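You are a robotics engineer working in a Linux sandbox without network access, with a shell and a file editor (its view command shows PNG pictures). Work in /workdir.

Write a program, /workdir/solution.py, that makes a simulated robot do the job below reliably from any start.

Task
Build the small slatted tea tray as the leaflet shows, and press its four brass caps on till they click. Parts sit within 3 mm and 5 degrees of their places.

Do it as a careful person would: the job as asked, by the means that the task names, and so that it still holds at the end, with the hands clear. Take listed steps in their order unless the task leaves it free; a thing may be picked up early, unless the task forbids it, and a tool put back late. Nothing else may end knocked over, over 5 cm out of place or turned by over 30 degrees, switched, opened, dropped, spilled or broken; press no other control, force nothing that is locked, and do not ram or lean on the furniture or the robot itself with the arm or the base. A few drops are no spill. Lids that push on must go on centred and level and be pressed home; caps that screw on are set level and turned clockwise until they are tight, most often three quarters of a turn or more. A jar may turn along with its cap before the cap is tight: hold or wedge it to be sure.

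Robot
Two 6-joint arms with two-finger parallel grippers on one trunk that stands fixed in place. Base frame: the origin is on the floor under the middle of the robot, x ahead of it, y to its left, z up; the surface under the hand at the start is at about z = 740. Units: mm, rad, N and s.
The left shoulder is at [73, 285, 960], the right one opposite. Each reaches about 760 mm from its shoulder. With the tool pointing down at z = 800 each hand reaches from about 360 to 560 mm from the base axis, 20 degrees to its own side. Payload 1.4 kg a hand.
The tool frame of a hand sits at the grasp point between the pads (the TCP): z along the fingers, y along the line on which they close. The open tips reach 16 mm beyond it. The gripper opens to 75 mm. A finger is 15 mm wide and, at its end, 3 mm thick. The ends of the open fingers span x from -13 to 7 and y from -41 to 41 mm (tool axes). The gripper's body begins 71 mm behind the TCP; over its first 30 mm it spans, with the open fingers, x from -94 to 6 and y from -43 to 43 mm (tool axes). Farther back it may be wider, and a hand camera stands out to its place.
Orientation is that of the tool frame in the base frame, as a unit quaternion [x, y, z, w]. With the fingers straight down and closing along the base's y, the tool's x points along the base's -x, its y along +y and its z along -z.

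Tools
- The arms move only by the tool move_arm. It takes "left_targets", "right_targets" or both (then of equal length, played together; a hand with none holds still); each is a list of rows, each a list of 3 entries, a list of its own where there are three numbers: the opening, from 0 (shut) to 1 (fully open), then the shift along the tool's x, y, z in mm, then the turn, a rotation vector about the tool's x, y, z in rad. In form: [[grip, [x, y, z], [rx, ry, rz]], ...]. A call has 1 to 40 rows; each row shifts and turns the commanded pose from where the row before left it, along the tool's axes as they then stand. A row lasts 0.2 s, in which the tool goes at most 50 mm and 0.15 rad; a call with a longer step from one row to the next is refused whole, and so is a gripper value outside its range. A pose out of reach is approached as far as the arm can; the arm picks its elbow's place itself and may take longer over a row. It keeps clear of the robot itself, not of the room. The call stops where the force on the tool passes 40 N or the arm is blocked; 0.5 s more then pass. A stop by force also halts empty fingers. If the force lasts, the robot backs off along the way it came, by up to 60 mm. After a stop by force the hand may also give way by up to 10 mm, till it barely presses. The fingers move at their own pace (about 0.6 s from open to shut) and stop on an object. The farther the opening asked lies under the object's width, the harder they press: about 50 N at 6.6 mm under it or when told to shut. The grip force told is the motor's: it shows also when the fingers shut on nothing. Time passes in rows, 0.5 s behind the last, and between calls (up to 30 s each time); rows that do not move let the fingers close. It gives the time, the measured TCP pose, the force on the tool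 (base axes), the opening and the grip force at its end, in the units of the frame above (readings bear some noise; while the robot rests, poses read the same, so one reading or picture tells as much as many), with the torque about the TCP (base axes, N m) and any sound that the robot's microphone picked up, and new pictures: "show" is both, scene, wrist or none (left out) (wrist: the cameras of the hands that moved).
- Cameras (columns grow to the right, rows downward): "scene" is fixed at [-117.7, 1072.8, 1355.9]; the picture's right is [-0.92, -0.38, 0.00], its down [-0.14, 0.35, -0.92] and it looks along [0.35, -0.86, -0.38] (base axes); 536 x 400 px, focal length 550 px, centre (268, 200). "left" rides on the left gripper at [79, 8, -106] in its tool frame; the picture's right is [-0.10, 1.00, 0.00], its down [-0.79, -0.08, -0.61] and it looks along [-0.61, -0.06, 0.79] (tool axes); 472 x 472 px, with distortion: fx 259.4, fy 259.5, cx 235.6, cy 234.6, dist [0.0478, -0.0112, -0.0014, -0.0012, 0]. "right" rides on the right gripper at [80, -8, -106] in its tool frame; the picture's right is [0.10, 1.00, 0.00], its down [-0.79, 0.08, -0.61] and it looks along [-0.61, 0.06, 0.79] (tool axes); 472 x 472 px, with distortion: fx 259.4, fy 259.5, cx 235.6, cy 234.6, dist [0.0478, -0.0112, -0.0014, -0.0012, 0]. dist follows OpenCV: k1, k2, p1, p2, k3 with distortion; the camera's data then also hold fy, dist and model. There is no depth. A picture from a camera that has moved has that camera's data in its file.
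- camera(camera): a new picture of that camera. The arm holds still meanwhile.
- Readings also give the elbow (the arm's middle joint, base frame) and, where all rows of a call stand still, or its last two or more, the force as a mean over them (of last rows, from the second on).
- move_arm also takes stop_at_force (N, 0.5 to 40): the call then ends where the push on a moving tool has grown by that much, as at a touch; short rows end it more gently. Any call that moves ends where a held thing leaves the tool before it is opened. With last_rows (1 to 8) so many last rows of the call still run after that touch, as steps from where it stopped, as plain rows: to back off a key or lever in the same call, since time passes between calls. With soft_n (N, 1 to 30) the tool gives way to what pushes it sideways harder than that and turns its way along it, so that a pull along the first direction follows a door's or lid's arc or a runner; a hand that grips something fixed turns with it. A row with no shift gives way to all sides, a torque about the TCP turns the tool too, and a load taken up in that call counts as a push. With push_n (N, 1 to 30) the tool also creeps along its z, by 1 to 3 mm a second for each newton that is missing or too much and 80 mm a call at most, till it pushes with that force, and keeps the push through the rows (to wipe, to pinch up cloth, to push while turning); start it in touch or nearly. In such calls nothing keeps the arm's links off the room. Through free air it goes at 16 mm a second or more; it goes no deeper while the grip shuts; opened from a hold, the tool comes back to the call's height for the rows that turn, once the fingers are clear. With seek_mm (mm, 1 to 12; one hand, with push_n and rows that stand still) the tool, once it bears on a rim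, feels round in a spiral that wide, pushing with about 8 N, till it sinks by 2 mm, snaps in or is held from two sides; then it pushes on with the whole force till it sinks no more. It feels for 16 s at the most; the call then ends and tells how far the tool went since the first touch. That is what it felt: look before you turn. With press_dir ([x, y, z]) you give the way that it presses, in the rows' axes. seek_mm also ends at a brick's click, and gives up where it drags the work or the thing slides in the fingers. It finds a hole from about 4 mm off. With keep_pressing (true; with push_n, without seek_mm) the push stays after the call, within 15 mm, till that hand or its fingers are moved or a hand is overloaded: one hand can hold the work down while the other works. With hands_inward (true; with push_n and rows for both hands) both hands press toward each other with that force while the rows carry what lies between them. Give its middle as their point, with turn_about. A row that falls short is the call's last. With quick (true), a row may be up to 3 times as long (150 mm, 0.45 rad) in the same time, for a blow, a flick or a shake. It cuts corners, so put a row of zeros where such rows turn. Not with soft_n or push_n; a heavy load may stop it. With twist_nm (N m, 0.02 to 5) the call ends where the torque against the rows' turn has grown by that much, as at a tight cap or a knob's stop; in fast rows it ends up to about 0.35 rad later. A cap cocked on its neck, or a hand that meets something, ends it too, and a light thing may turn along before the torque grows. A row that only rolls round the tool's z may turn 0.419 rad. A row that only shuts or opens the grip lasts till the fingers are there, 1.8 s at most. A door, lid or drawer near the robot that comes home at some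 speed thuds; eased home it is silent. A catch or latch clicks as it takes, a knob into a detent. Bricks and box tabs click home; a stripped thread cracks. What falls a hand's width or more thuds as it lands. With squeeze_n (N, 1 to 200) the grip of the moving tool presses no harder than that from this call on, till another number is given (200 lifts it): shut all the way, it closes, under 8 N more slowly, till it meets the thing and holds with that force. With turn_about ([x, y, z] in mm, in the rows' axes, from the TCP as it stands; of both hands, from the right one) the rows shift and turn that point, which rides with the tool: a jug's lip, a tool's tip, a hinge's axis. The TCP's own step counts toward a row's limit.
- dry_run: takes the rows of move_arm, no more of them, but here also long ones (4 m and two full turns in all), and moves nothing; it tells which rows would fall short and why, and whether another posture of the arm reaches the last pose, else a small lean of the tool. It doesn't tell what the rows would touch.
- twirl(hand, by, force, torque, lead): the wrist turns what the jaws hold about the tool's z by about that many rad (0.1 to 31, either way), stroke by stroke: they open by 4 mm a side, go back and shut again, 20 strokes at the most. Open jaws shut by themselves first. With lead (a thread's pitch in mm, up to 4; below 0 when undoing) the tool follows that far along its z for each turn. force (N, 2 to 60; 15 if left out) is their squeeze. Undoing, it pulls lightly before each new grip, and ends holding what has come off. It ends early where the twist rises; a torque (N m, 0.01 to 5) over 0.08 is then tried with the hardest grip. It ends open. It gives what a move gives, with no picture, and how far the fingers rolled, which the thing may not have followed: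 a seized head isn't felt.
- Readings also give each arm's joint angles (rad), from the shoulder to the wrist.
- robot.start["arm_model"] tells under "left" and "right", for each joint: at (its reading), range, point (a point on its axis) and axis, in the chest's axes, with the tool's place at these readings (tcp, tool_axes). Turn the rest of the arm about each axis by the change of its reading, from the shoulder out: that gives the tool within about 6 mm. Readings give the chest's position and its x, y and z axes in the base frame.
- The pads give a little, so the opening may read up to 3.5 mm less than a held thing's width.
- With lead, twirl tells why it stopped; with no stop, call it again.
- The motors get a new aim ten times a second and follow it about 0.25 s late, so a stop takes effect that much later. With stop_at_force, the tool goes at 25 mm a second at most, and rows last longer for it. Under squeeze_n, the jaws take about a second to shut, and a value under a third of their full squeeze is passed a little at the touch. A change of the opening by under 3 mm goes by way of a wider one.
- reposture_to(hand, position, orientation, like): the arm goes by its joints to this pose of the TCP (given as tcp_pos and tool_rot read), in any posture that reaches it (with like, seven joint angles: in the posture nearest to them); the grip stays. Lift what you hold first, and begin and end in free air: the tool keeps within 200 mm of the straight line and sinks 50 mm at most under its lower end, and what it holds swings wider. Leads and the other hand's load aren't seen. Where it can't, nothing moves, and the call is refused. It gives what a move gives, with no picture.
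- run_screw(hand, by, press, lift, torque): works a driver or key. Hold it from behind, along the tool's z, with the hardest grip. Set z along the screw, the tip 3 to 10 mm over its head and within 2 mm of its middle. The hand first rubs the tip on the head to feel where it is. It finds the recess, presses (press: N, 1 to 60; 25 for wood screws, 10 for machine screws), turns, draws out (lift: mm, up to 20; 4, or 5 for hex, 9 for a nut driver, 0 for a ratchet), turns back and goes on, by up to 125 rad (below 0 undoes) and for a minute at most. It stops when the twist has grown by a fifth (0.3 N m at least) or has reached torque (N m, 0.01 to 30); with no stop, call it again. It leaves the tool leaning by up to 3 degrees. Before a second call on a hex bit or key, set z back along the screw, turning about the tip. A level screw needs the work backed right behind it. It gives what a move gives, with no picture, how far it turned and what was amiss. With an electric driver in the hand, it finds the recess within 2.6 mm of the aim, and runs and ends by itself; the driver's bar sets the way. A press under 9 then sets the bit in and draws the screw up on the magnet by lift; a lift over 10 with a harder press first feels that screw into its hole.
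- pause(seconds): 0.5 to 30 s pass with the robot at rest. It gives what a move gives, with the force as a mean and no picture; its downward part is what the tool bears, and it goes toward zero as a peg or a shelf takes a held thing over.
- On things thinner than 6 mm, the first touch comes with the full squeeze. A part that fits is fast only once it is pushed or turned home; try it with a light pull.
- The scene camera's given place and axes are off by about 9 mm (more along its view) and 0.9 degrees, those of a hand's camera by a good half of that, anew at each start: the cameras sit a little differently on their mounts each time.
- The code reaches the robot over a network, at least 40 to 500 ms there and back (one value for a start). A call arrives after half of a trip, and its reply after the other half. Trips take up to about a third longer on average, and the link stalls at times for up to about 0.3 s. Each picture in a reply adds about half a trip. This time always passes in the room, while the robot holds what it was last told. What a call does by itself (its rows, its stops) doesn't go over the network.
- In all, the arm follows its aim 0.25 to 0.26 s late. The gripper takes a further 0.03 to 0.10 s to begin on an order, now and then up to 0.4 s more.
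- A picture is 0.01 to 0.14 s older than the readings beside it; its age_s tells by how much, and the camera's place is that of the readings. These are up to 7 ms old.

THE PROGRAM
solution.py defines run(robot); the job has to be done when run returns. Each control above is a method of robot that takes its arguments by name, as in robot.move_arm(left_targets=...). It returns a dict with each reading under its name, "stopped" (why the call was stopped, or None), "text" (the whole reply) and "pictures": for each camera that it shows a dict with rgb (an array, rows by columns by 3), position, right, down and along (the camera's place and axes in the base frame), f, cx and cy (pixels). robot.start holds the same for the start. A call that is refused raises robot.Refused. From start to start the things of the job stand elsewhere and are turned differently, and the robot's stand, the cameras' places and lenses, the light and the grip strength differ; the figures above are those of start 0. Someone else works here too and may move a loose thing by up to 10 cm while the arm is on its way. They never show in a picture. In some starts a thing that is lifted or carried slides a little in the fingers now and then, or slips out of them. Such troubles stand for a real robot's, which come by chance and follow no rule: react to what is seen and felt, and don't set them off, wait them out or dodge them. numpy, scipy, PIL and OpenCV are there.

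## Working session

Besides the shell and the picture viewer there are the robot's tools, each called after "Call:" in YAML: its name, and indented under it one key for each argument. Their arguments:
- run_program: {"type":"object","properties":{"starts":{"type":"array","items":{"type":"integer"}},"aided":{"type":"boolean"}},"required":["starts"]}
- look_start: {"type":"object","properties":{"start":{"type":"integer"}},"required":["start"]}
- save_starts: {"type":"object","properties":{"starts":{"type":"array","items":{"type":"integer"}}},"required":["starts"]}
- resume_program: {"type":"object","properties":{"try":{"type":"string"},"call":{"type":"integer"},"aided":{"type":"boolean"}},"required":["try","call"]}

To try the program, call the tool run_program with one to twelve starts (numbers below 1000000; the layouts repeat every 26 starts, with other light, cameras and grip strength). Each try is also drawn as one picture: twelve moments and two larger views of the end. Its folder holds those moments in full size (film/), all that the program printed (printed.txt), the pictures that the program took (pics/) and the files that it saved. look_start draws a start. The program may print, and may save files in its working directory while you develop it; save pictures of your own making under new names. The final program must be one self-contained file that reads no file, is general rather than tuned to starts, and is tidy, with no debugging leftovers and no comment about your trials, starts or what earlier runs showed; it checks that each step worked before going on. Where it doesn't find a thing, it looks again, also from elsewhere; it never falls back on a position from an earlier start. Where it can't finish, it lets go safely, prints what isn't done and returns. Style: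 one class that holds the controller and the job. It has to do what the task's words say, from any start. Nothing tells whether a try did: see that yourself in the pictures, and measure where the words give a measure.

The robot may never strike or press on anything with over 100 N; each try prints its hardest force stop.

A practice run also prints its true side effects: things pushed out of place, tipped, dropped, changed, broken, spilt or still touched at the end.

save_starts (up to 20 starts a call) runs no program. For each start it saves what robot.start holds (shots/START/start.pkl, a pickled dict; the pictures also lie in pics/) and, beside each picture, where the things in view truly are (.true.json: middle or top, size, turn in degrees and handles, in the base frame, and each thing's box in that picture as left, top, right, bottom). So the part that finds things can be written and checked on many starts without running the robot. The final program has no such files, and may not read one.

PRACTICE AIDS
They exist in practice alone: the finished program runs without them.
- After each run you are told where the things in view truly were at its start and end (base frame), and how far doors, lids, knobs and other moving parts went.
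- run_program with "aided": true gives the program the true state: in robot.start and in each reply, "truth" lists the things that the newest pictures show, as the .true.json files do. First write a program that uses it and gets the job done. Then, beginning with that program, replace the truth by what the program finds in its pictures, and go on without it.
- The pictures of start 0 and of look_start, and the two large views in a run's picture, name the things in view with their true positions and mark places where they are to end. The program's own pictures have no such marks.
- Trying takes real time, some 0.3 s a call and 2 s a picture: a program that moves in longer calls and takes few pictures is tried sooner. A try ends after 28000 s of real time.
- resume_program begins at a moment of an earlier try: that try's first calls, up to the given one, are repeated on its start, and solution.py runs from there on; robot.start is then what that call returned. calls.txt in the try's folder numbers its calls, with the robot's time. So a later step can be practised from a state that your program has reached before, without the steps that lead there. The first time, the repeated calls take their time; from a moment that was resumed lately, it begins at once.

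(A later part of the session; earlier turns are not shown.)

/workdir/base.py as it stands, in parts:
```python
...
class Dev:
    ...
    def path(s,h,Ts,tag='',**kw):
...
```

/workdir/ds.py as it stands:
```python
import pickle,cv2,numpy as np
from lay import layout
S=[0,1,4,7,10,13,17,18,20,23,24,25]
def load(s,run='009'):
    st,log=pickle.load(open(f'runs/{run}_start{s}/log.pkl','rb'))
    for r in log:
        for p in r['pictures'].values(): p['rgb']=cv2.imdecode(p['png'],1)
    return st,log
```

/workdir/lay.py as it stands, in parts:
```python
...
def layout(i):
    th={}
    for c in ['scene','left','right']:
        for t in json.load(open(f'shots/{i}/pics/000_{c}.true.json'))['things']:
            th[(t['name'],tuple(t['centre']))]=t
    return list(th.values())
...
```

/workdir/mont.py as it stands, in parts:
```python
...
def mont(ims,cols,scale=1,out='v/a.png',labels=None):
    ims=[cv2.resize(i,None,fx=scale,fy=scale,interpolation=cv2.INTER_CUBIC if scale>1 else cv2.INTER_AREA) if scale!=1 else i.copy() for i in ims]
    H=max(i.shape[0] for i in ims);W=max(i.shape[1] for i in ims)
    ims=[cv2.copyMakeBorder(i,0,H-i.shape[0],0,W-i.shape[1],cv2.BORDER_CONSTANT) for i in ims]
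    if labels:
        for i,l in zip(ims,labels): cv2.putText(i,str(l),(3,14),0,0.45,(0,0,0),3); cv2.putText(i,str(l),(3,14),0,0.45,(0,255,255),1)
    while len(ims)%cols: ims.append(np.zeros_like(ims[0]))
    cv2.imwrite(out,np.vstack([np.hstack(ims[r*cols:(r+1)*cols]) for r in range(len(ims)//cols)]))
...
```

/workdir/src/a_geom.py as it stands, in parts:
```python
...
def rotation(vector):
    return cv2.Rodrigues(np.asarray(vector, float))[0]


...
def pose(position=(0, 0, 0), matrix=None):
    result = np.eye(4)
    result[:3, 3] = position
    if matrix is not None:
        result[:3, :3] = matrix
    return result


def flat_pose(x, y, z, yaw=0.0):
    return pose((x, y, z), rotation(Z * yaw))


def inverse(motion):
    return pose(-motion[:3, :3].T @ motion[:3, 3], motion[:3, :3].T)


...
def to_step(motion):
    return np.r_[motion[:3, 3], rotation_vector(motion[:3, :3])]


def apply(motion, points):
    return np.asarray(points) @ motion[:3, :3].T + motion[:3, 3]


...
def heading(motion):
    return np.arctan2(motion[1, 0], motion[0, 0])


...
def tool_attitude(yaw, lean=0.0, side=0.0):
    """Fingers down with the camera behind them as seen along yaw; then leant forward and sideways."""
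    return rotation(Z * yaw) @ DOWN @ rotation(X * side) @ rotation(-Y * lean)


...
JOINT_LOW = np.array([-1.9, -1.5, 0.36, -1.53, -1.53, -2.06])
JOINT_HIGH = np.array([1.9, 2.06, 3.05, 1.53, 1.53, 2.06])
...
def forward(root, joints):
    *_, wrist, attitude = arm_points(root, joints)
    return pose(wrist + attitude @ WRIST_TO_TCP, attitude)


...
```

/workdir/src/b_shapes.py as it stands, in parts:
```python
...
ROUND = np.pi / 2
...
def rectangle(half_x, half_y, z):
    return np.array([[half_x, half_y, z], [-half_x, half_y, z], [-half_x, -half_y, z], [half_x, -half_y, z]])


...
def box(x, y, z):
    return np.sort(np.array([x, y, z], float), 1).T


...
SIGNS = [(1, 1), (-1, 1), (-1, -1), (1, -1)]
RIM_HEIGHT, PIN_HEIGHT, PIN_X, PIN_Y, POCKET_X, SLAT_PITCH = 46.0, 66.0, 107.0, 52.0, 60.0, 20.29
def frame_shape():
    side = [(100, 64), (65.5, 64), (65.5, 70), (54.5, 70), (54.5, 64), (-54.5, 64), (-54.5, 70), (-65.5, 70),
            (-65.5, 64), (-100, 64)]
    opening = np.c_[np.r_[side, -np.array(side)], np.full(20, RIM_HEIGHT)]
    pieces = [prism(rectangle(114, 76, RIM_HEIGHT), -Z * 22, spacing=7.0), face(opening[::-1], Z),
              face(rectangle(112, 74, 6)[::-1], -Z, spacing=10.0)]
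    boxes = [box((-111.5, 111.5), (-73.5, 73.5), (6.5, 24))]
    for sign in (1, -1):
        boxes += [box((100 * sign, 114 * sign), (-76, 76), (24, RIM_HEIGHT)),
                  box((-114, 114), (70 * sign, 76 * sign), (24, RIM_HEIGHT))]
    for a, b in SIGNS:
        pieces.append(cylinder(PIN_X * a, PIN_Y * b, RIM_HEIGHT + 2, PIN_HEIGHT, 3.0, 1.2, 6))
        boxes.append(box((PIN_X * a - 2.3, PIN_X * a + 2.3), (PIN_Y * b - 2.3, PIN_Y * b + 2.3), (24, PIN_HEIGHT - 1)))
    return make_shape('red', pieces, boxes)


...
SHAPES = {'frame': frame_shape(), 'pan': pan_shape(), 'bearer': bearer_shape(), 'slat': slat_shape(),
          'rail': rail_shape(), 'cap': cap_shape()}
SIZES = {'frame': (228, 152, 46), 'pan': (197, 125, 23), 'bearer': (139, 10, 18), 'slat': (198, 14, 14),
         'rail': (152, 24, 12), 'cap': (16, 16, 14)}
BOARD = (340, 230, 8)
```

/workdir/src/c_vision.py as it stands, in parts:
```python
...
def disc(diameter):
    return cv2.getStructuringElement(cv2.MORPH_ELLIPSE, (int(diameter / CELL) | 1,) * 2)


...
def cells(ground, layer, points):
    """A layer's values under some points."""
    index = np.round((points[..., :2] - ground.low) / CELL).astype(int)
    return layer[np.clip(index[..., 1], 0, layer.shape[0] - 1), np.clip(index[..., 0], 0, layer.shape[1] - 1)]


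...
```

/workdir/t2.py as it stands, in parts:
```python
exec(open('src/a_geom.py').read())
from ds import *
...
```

View /workdir/start0/pics/000_scene.png

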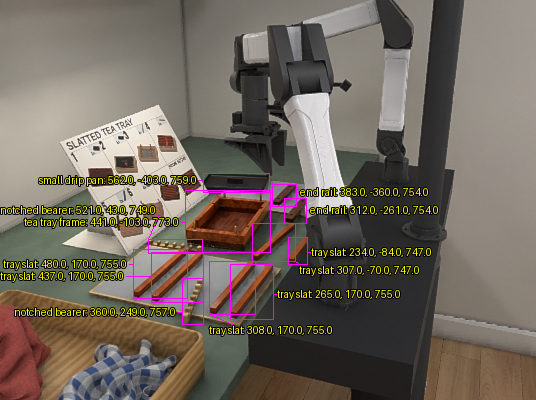

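View /workdir/v/lay.png

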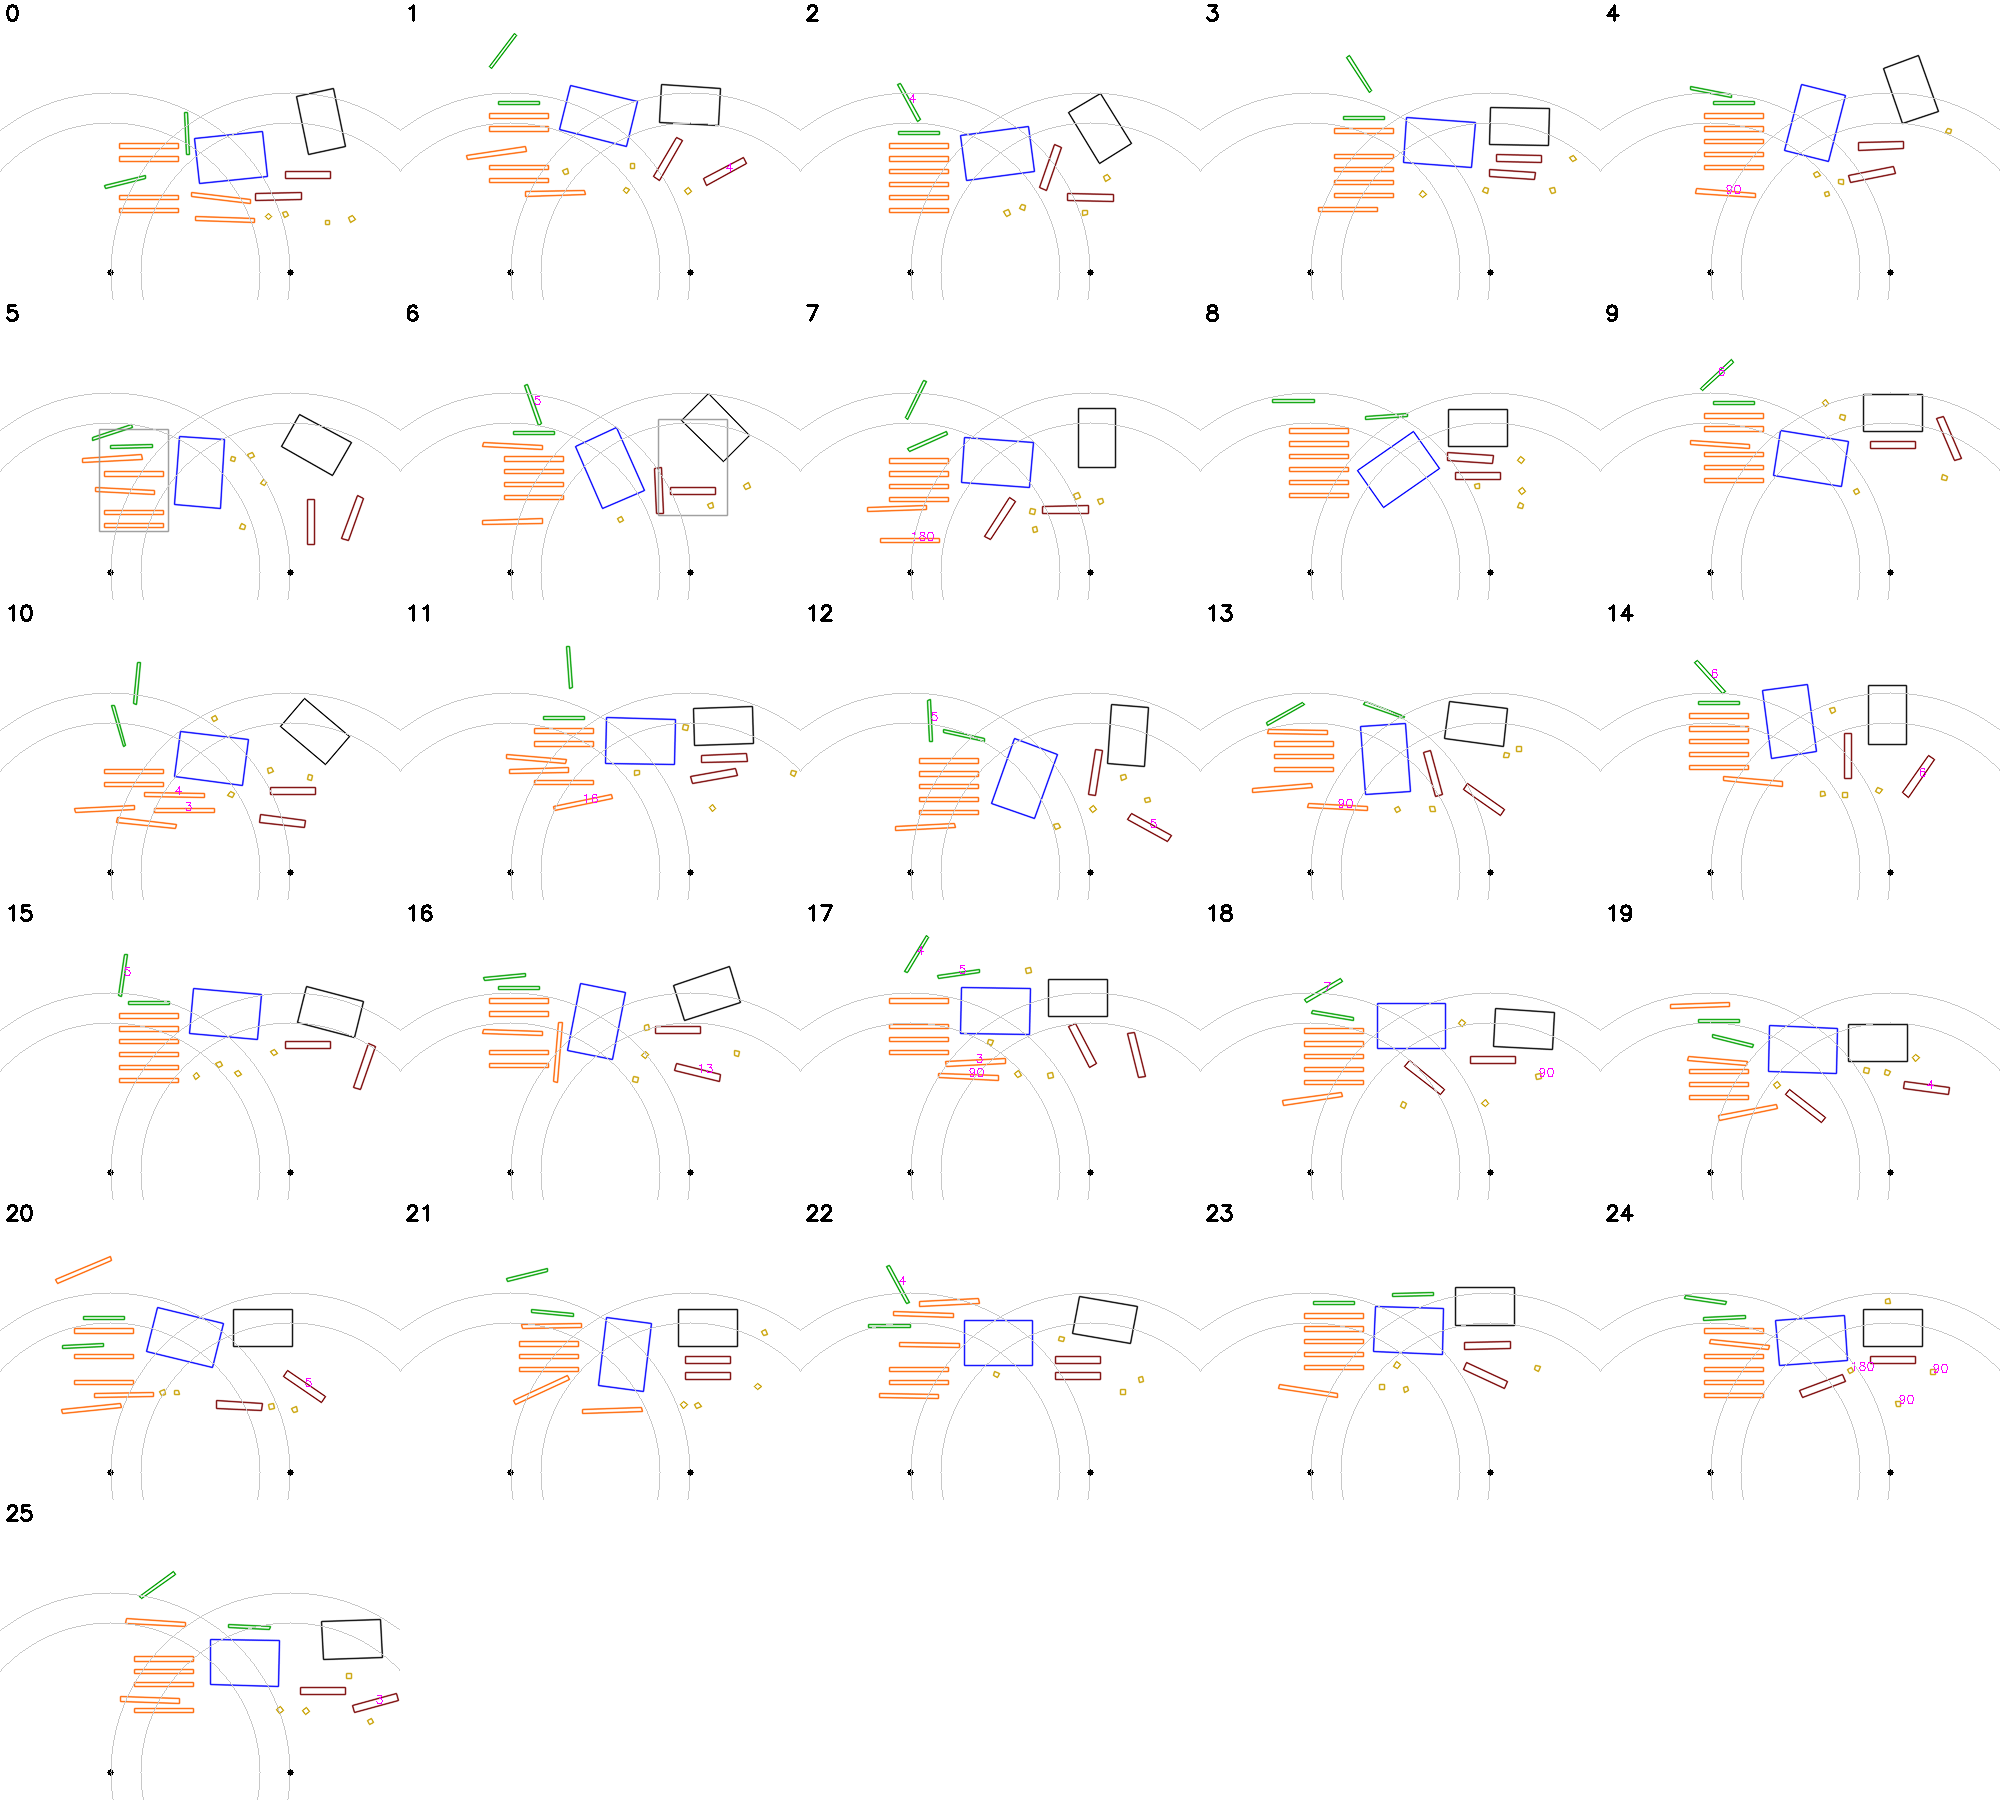

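```bash
cd /workdir && cat > t9.py <<'E'
exec(open('vd.py').read())
import pickle
np.set_printoptions(precision=1,suppress=True,linewidth=170)
for s in S:
    st,log=pickle.load(open(f'runs/009_start{s}/log.pkl','rb'))
    o=f"{s} {st['chest position']} "
    for h in('left','right'):
        e=np.array([r['q']-r['cmd'] for r in log if r['h']==h and r['tag']=='cal'])*1e3
        o+=f" {np.median(e,0)} sd {e.std(0)}"
    print(o)
print([ (i,pickle.load(open(f'shots/{i}/start.pkl','rb'))['chest position'][2],[t['centre'][2] for t in layout(i) if 'frame' in t['name']][0]) for i in range(26)])
print([ (i,np.round(pickle.load(open(f'shots/{i}/start.pkl','rb'))['left_tcp_pos']).tolist(),np.round(pickle.load(open(f'shots/{i}/start.pkl','rb'))['right_tcp_pos']).tolist()) for i in range(0,26,3)])
print(layout(24)[:3]);print({t['name'] for i in range(26) for t in layout(i)})
E
python3 t9.py; cat mont.py
```

```text
0 [0.0, 0.0, 959.9]  [-4.1 -5.7 -2.6  3.1 -9.3 -4. ] sd [2.  6.1 9.7 5.6 1.3 3.6] [ -3.6 -18.6  10.8   2.9 -10.5  -6.9] sd [2.7 3.5 6.5 5.  1.9 3.2]
1 [-0.1, -0.1, 959.8]  [ -6.2 -13.    3.2   3.3  -5.6  -6.1] sd [1.5 4.7 6.4 2.5 1.2 1.5] [ -4.9 -19.6  15.3  -1.3 -10.   -8.5] sd [ 1.6  6.8 13.9  8.8  2.9  2.7]
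4 [0.0, 0.0, 960.0]  [ -5.9 -12.6   4.2  -0.8 -10.6  -7.6] sd [ 1.   7.7 11.2  7.2  2.6  1.7] [ -4.6 -14.6   8.9  -0.4  -9.2 -10.7] sd [1.6 4.6 8.7 7.8 1.9 1.7]
7 [0.1, -0.0, 960.0]  [ -5.   -8.5  -8.1  12.3 -11.3  -6.6] sd [2.9 4.  6.5 2.5 3.1 2.4] [ -6.5 -13.7   8.3   5.6  -9.9  -7.8] sd [2.9 5.2 9.2 8.2 2.5 3.1]
10 [-0.2, 0.0, 959.9]  [-3.7 -8.8 -0.7  4.9 -9.5 -3.9] sd [ 0.8  6.7 11.3  7.4  2.3  2.8] [ -5.9 -16.3   8.5   5.5  -8.   -7.6] sd [1.2 4.9 7.1 4.2 3.5 2. ]
13 [0.1, 0.1, 960.1]  [ -7.2 -11.2  -3.    8.6  -8.6  -4.1] sd [1.8 2.7 6.9 4.3 3.7 3. ] [ -4.6 -16.    6.4   2.5  -8.6  -7.6] sd [1.7 4.4 8.9 4.8 2.1 1.2]
17 [-0.2, -0.0, 959.9]  [ -5.8 -11.3   0.5   3.9  -8.   -5.7] sd [ 1.3 10.8 18.2 10.3  2.4  2.6] [ -4.4 -11.3   9.3   0.7 -10.1  -4.9] sd [ 1.7 10.9 21.3 13.1  2.7  2.3]
18 [0.1, -0.1, 960.1]  [-6.7 -7.2 -3.4  8.  -8.5 -8.1] sd [ 1.2 10.  18.9 10.9  2.3  2.5] [ -4.7 -14.4   1.1   2.3 -10.   -8.7] sd [ 2.   5.8 11.3  7.2  3.8  2.8]
20 [-0.2, -0.0, 960.0]  [ -7.1  -8.    2.    5.8 -11.3  -7.8] sd [1.3 2.5 8.3 7.6 2.1 3.3] [ -6.5 -14.2   5.8   4.8  -7.6  -7.6] sd [0.9 6.3 8.4 6.6 0.8 1.6]
23 [-0.1, -0.0, 959.9]  [ -5.6 -11.6   5.5  -0.5  -8.   -7.5] sd [ 1.8  9.3 15.6  9.7  3.3  2.4] [ -5.7 -13.8   6.9   5.6  -9.4  -8.6] sd [ 1.5  7.9 15.7 10.6  2.8  1.6]
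24 [-0.0, -0.0, 960.1]  [ -5.5 -11.9   0.1   6.   -8.   -4.2] sd [ 1.7  7.4 13.2  8.7  2.3  2.5] [ -4.  -17.7  14.    4.1  -5.9  -8.4] sd [ 2.6  4.1 11.4  5.   2.   1.5]
25 [-0.1, 0.1, 960.0]  [-4.7 -6.5 -4.   4.2 -9.3 -7.7] sd [1.  7.9 8.3 4.2 2.6 1.8] [ -4.5 -13.5   4.8   6.9  -8.8  -6.6] sd [1.4 3.7 7.4 3.  2.5 2.5]
[(0, 959.9, 773.0), (1, 959.8, 773.0), (2, 960.0, 773.0), (3, 960.0, 773.0), (4, 960.0, 773.0), (5, 959.9, 773.0), (6, 959.9, 773.0), (7, 960.0, 773.0), (8, 960.1, 773.0), (9, 959.9, 773.0), (10, 959.9, 773.0), (11, 960.1, 773.0), (12, 960.1, 773.0), (13, 960.1, 773.0), (14, 959.9, 773.0), (15, 960.1, 773.0), (16, 960.0, 773.0), (17, 959.9, 773.0), (18, 960.1, 773.0), (19, 959.9, 773.0), (20, 960.0, 773.0), (21, 960.1, 773.0), (22, 959.9, 773.0), (23, 959.9, 773.0), (24, 960.1, 773.0), (25, 960.0, 773.0)]
[(0, [274.0, -13.0, 974.0], [280.0, -278.0, 971.0]), (3, [276.0, 1.0, 973.0], [247.0, -307.0, 991.0]), (6, [263.0, 72.0, 994.0], [327.0, -222.0, 973.0]), (9, [284.0, 429.0, 972.0], [299.0, -146.0, 1022.0]), (12, [274.0, 16.0, 973.0], [319.0, -233.0, 1010.0]), (15, [282.0, 436.0, 970.0], [335.0, -207.0, 972.0]), (18, [282.0, 434.0, 971.0], [299.0, -149.0, 973.0]), (21, [274.0, 27.0, 974.0], [298.0, -259.0, 1002.0]), (24, [314.0, 97.0, 975.0], [349.0, -190.0, 972.0])]
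[{'name': 'tea tray frame', 'centre': [498.0, -39.0, 773.0], 'size': [228.0, 152.0, 66.0], 'yaw': -86.0, 'tilt': 0, 'foot_top_z': [740.0, 806.0], 'box': [243, 175, 439, 281]}, {'name': 'small drip pan', 'centre': [540.0, -310.0, 759.0], 'size': [197.0, 125.0, 23.0], 'yaw': -90.0, 'tilt': 0, 'foot_top_z': [748.0, 771.0], 'box': [60, 182, 211, 266]}, {'name': 'tray slat', 'centre': [315.0, 220.0, 755.0], 'size': [198.0, 14.0, 14.0], 'yaw': -90.0, 'tilt': 0, 'foot_top_z': [748.0, 762.0]}]
{'pan board', 'end rail', 'brass cap', 'small drip pan', 'tea tray frame', 'notched bearer', 'slat board', 'tray slat'}
import sys,cv2,numpy as np
def mont(ims,cols,scale=1,out='v/a.png',labels=None):
    ims=[cv2.resize(i,None,fx=scale,fy=scale,interpolation=cv2.INTER_CUBIC if scale>1 else cv2.INTER_AREA) if scale!=1 else i.copy() for i in ims]
    H=max(i.shape[0] for i in ims);W=max(i.shape[1] for i in ims)
    ims=[cv2.copyMakeBorder(i,0,H-i.shape[0],0,W-i.shape[1],cv2.BORDER_CONSTANT) for i in ims]
    if labels:
        for i,l in zip(ims,labels): cv2.putText(i,str(l),(3,14),0,0.45,(0,0,0),3); cv2.putText(i,str(l),(3,14),0,0.45,(0,255,255),1)
    while len(ims)%cols: ims.append(np.zeros_like(ims[0]))
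    cv2.imwrite(out,np.vstack([np.hstack(ims[r*cols:(r+1)*cols]) for r in range(len(ims)//cols)]))
if __name__=='__main__':
    cols=int(sys.argv[1]);sc=float(sys.argv[2])
    mont([cv2.imread(f) for f in sys.argv[3:]],cols,sc,labels=[f.split('/')[-1][:-4] for f in sys.argv[3:]])
```

```bash
cd /workdir && python3 - <<'E'
s=open('src/b_shapes.py').read()
s=s.replace("""                  box((-114, 114), (70 * sign, 76 * sign), (24, RIM_HEIGHT))]
""","""                  box((-114, 114), (70 * sign, 76 * sign), (24, RIM_HEIGHT))]
        boxes += [box(span, (64 * sign, 70 * sign), (24, RIM_HEIGHT)) for span in ((-100, -66), (-54, 54), (66, 100))]
""")
open('src/b_shapes.py','w').write(s)
s=open('src/a_geom.py').read()
s+='''

def reachable(joints):
    """The nearest joint angles within the limits; an arm that would have to be longer points the same way."""
    short = max(JOINT_LOW[2] + 0.04 - joints[2], 0)
    return np.clip(joints + short * np.array([0, -0.49, 1, -0.51, 0, 0]), JOINT_LOW + 0.04, JOINT_HIGH - 0.04)


def paced(corners, stride=40.0):
    """Rows of joint angles along a path through corners: eased in and out, no faster than the arm follows calmly."""
    corners = np.array(corners)
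    tools = [forward(np.zeros(3), joints) for joints in corners]
    steps = np.array([to_step(inverse(a) @ b) for a, b in zip(tools, tools[1:])])
    effort = np.max([np.abs(np.diff(corners, axis=0))[:, :4].max(1) / 0.1, np.linalg.norm(steps[:, :3], axis=1) / stride,
                     np.linalg.norm(steps[:, 3:], axis=1) / 0.125], 0)
    marks = np.r_[0, np.cumsum(effort + 1e-6)]
    count = int(marks[-1] + 2.5)
    speeds = np.minimum(np.minimum(np.arange(count) + 1, count - np.arange(count)) / 2.5, 1)
    reached = np.cumsum(speeds) / speeds.sum() * marks[-1]
    return list(np.stack([np.interp(reached, marks, angles) for angles in corners.T], 1))
'''
open('src/a_geom.py','w').write(s)
E
cat > src/d_grips.py <<'E'


# ---------------------------------------------------------------- grips and seats

TABLE, FULL_OPENING = 740.0, 75.0
PAD = np.array([0.0, 0.0, 9.0])
LEANS = np.radians(np.arange(-36, 43, 6))
SIDES = np.radians([0, -8, 8, -16, 16, -24, 24, -32, 32, -40, 40, -48, 48])

# Where the pads may take a part: x, y, the turn of the tool, the width there, the tips' height, and a price.
HOLDS = {'frame': [(x, 70, 0, 12, 28, 0) for x in (-30, 0, 30)] + [(x, -70, 0, 12, 28, 0) for x in (-30, 0, 30)]
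         + [(x, 0, ROUND, 14, 28, 0.5) for x in (-107, 107)],
         'pan': [(0, 0, 0, 12, 10, 0), (0, 0, ROUND, 50, 10, 0.3)],
         'bearer': [(0, 0, 0, 10, 5, 0), (-20.3, 0, 0, 10, 5, 0.2), (-40.6, 0, 0, 10, 5, 1), (20.3, 0, 0, 10, 5, 2)],
         'slat': [(-25, 0, 0, 14, 6, 0), (-40, 0, 0, 14, 6, 0.5), (-75, 0, 0, 14, 6, 2.5), (0, 0, 0, 14, 6, 1.5),
                  (35, 0, 0, 14, 6, 4)],
         'rail': [(0, 0, 0, 24, 3, 0), (-20, 0, 0, 24, 3, 0.4), (20, 0, 0, 24, 3, 1)],
         'cap': [(0, 0, 0, 16, 4, 0)]}


def hand_points(opening):
    """Points on the finger tips, and on the rest of the hand, in the tool's axes."""
    tips = [(5, 1.5, 14.3), (-8.4, 1.5, 11.4), (6, 5, 0), (-18, 3, 0)]
    fingers = [(6, 7.5, -14), (-30, 5, -14), (6, 16, -36), (-22, 13, -36), (-49, 10, -36), (6, 27, -61), (-32, 24, -61),
               (-70, 20, -61)]
    tips, fingers = [np.vstack([(np.array(points) + Y * opening / 2) * (1, sign, 1) for sign in (1, -1)])
                     for points in (tips, fingers)]
    body = [(x, y, -71) for x in (6, -27, -61, -94) for y in (-50, -17, 17, 50)]
    camera = [(x, y, z) for x, z in ((50, -100), (96, -93), (110, -111)) for y in (-30, 0, 30)]
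    return tips, np.vstack([fingers, body, camera])


def gripping_pose(x, y, turn, width, tip_height, lean, side):
    """The tool's pose in the axes of a part. With a lean to the side the part rolls into the closing pads."""
    attitude = rotation(rotation(Z * turn)[:, 0] * side) @ tool_attitude(turn, lean)
    lowest = (hand_points(opening_for(width, side))[0] @ attitude.T)[:, 2].min()
    height = max(tip_height - 9 * abs(np.sin(side)), 1.5) - lowest
    pad = attitude @ PAD
    inward = rotation(Z * turn)[:, 1] * np.tan(side) * (tip_height + 4 - height - pad[2])
    return pose(np.r_[(np.array([x, y, 0]) - pad + inward)[:2], height], attitude)


def opening_for(width, side=0.0):
    return width + 14 - 2 * abs(np.sin(side))


def grips_of(kind):
    """All grips on a kind of part. Their tool poses are indexed by grip, lean to the side, and turn of the part."""
    count = 24 if kind == 'cap' else 2
    turns = np.array([flat_pose(0, 0, 0, yaw) for yaw in np.arange(count) * 2 * np.pi / count])
    sides = SIDES[:1] if kind in ('frame', 'pan', 'cap') else SIDES
    holds = [(hold, lean) for hold in HOLDS[kind] for lean in LEANS]
    tools = np.array([[turns @ gripping_pose(*hold[:5], lean, side) for side in sides] for hold, lean in holds])
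    return Record(tools=tools, turns=turns, sides=sides, widths=np.array([hold[3] for hold, _ in holds], float),
                  prices=np.array([hold[5] + ((lean - 0.05) / 0.4) ** 2 for hold, lean in holds]))


GRIPS = {kind: grips_of(kind) for kind in HOLDS}


def make_seats():
    """The places of the parts in the frame, in the leaflet's order; entry is how far above its seat a part goes in."""
    seats = [('pan', 0, 0, 10, 0, 36)]
    seats += [('bearer', x, 0, 24, ROUND, 22) for x in (POCKET_X, -POCKET_X)]
    seats += [('slat', 0, y, 32, 0, 10) for y in (np.arange(6) - 2.5) * SLAT_PITCH]
    seats += [('rail', x, 0, RIM_HEIGHT, ROUND, 20) for x in (PIN_X, -PIN_X)]
    seats += [('cap', PIN_X * a, PIN_Y * b, RIM_HEIGHT + 12, 0, 8) for a, b in SIGNS]
    return [Record(kind=kind, place=flat_pose(x, y, z, yaw), entry=entry, filled=False)
            for kind, x, y, z, yaw, entry in seats]


def corners_of(kind):
    length, width, height = SIZES[kind]
    return np.vstack([rectangle(length / 2, width / 2, z) for z in (0, height)])


def levelled(place):
    return flat_pose(*place[:3, 3], heading(place))


def relief(ground, things):
    """How high everything on the table stands: as it is, and broadened for sparse points to be checked against."""
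    fine = (TABLE + np.maximum(ground.boards * BOARD[2], ground.rise)).astype(np.float32)
    fine[:, :max(0, int((STAND_FRONT - ground.low[0]) / CELL))] = STAND_TOP
    for thing in things:
        for low, high in SHAPES[thing.kind].boxes:
            corners = apply(thing.place, np.array(np.meshgrid(*zip(low, high))).reshape(3, -1).T)
            outline = cv2.convexHull(np.round((corners[:, :2] - ground.low) / CELL).astype(np.int32))
            top = cv2.fillConvexPoly(np.zeros_like(fine), outline, float(corners[:, 2].max()))
            np.maximum(fine, top, out=fine)
    return Record(low=ground.low, fine=fine, broad=cv2.dilate(fine, disc(20)))


def clearance(heights, layer, tools, points):
    """How far the lowest of some points that ride with the tool stays above a layer of the relief."""
    moved = np.swapaxes(tools[..., :3, :3] @ points.T + tools[..., :3, 3:], -1, -2)
    return (moved[..., 2] - cells(heights, layer, moved)).min(-1)


STAND_FRONT, STAND_TOP = 130.0, 930.0
E
python3 - <<'E'
import cv2,numpy as np,sys
sys.path.insert(0,'/workdir')
import os;os.chdir('/workdir')
from mont import mont
mont([cv2.imread(f'shots/{i}/pics/000_scene.png') for i in (7,13,4,17)],2,1.5)
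E
```

```text
(no output)
```

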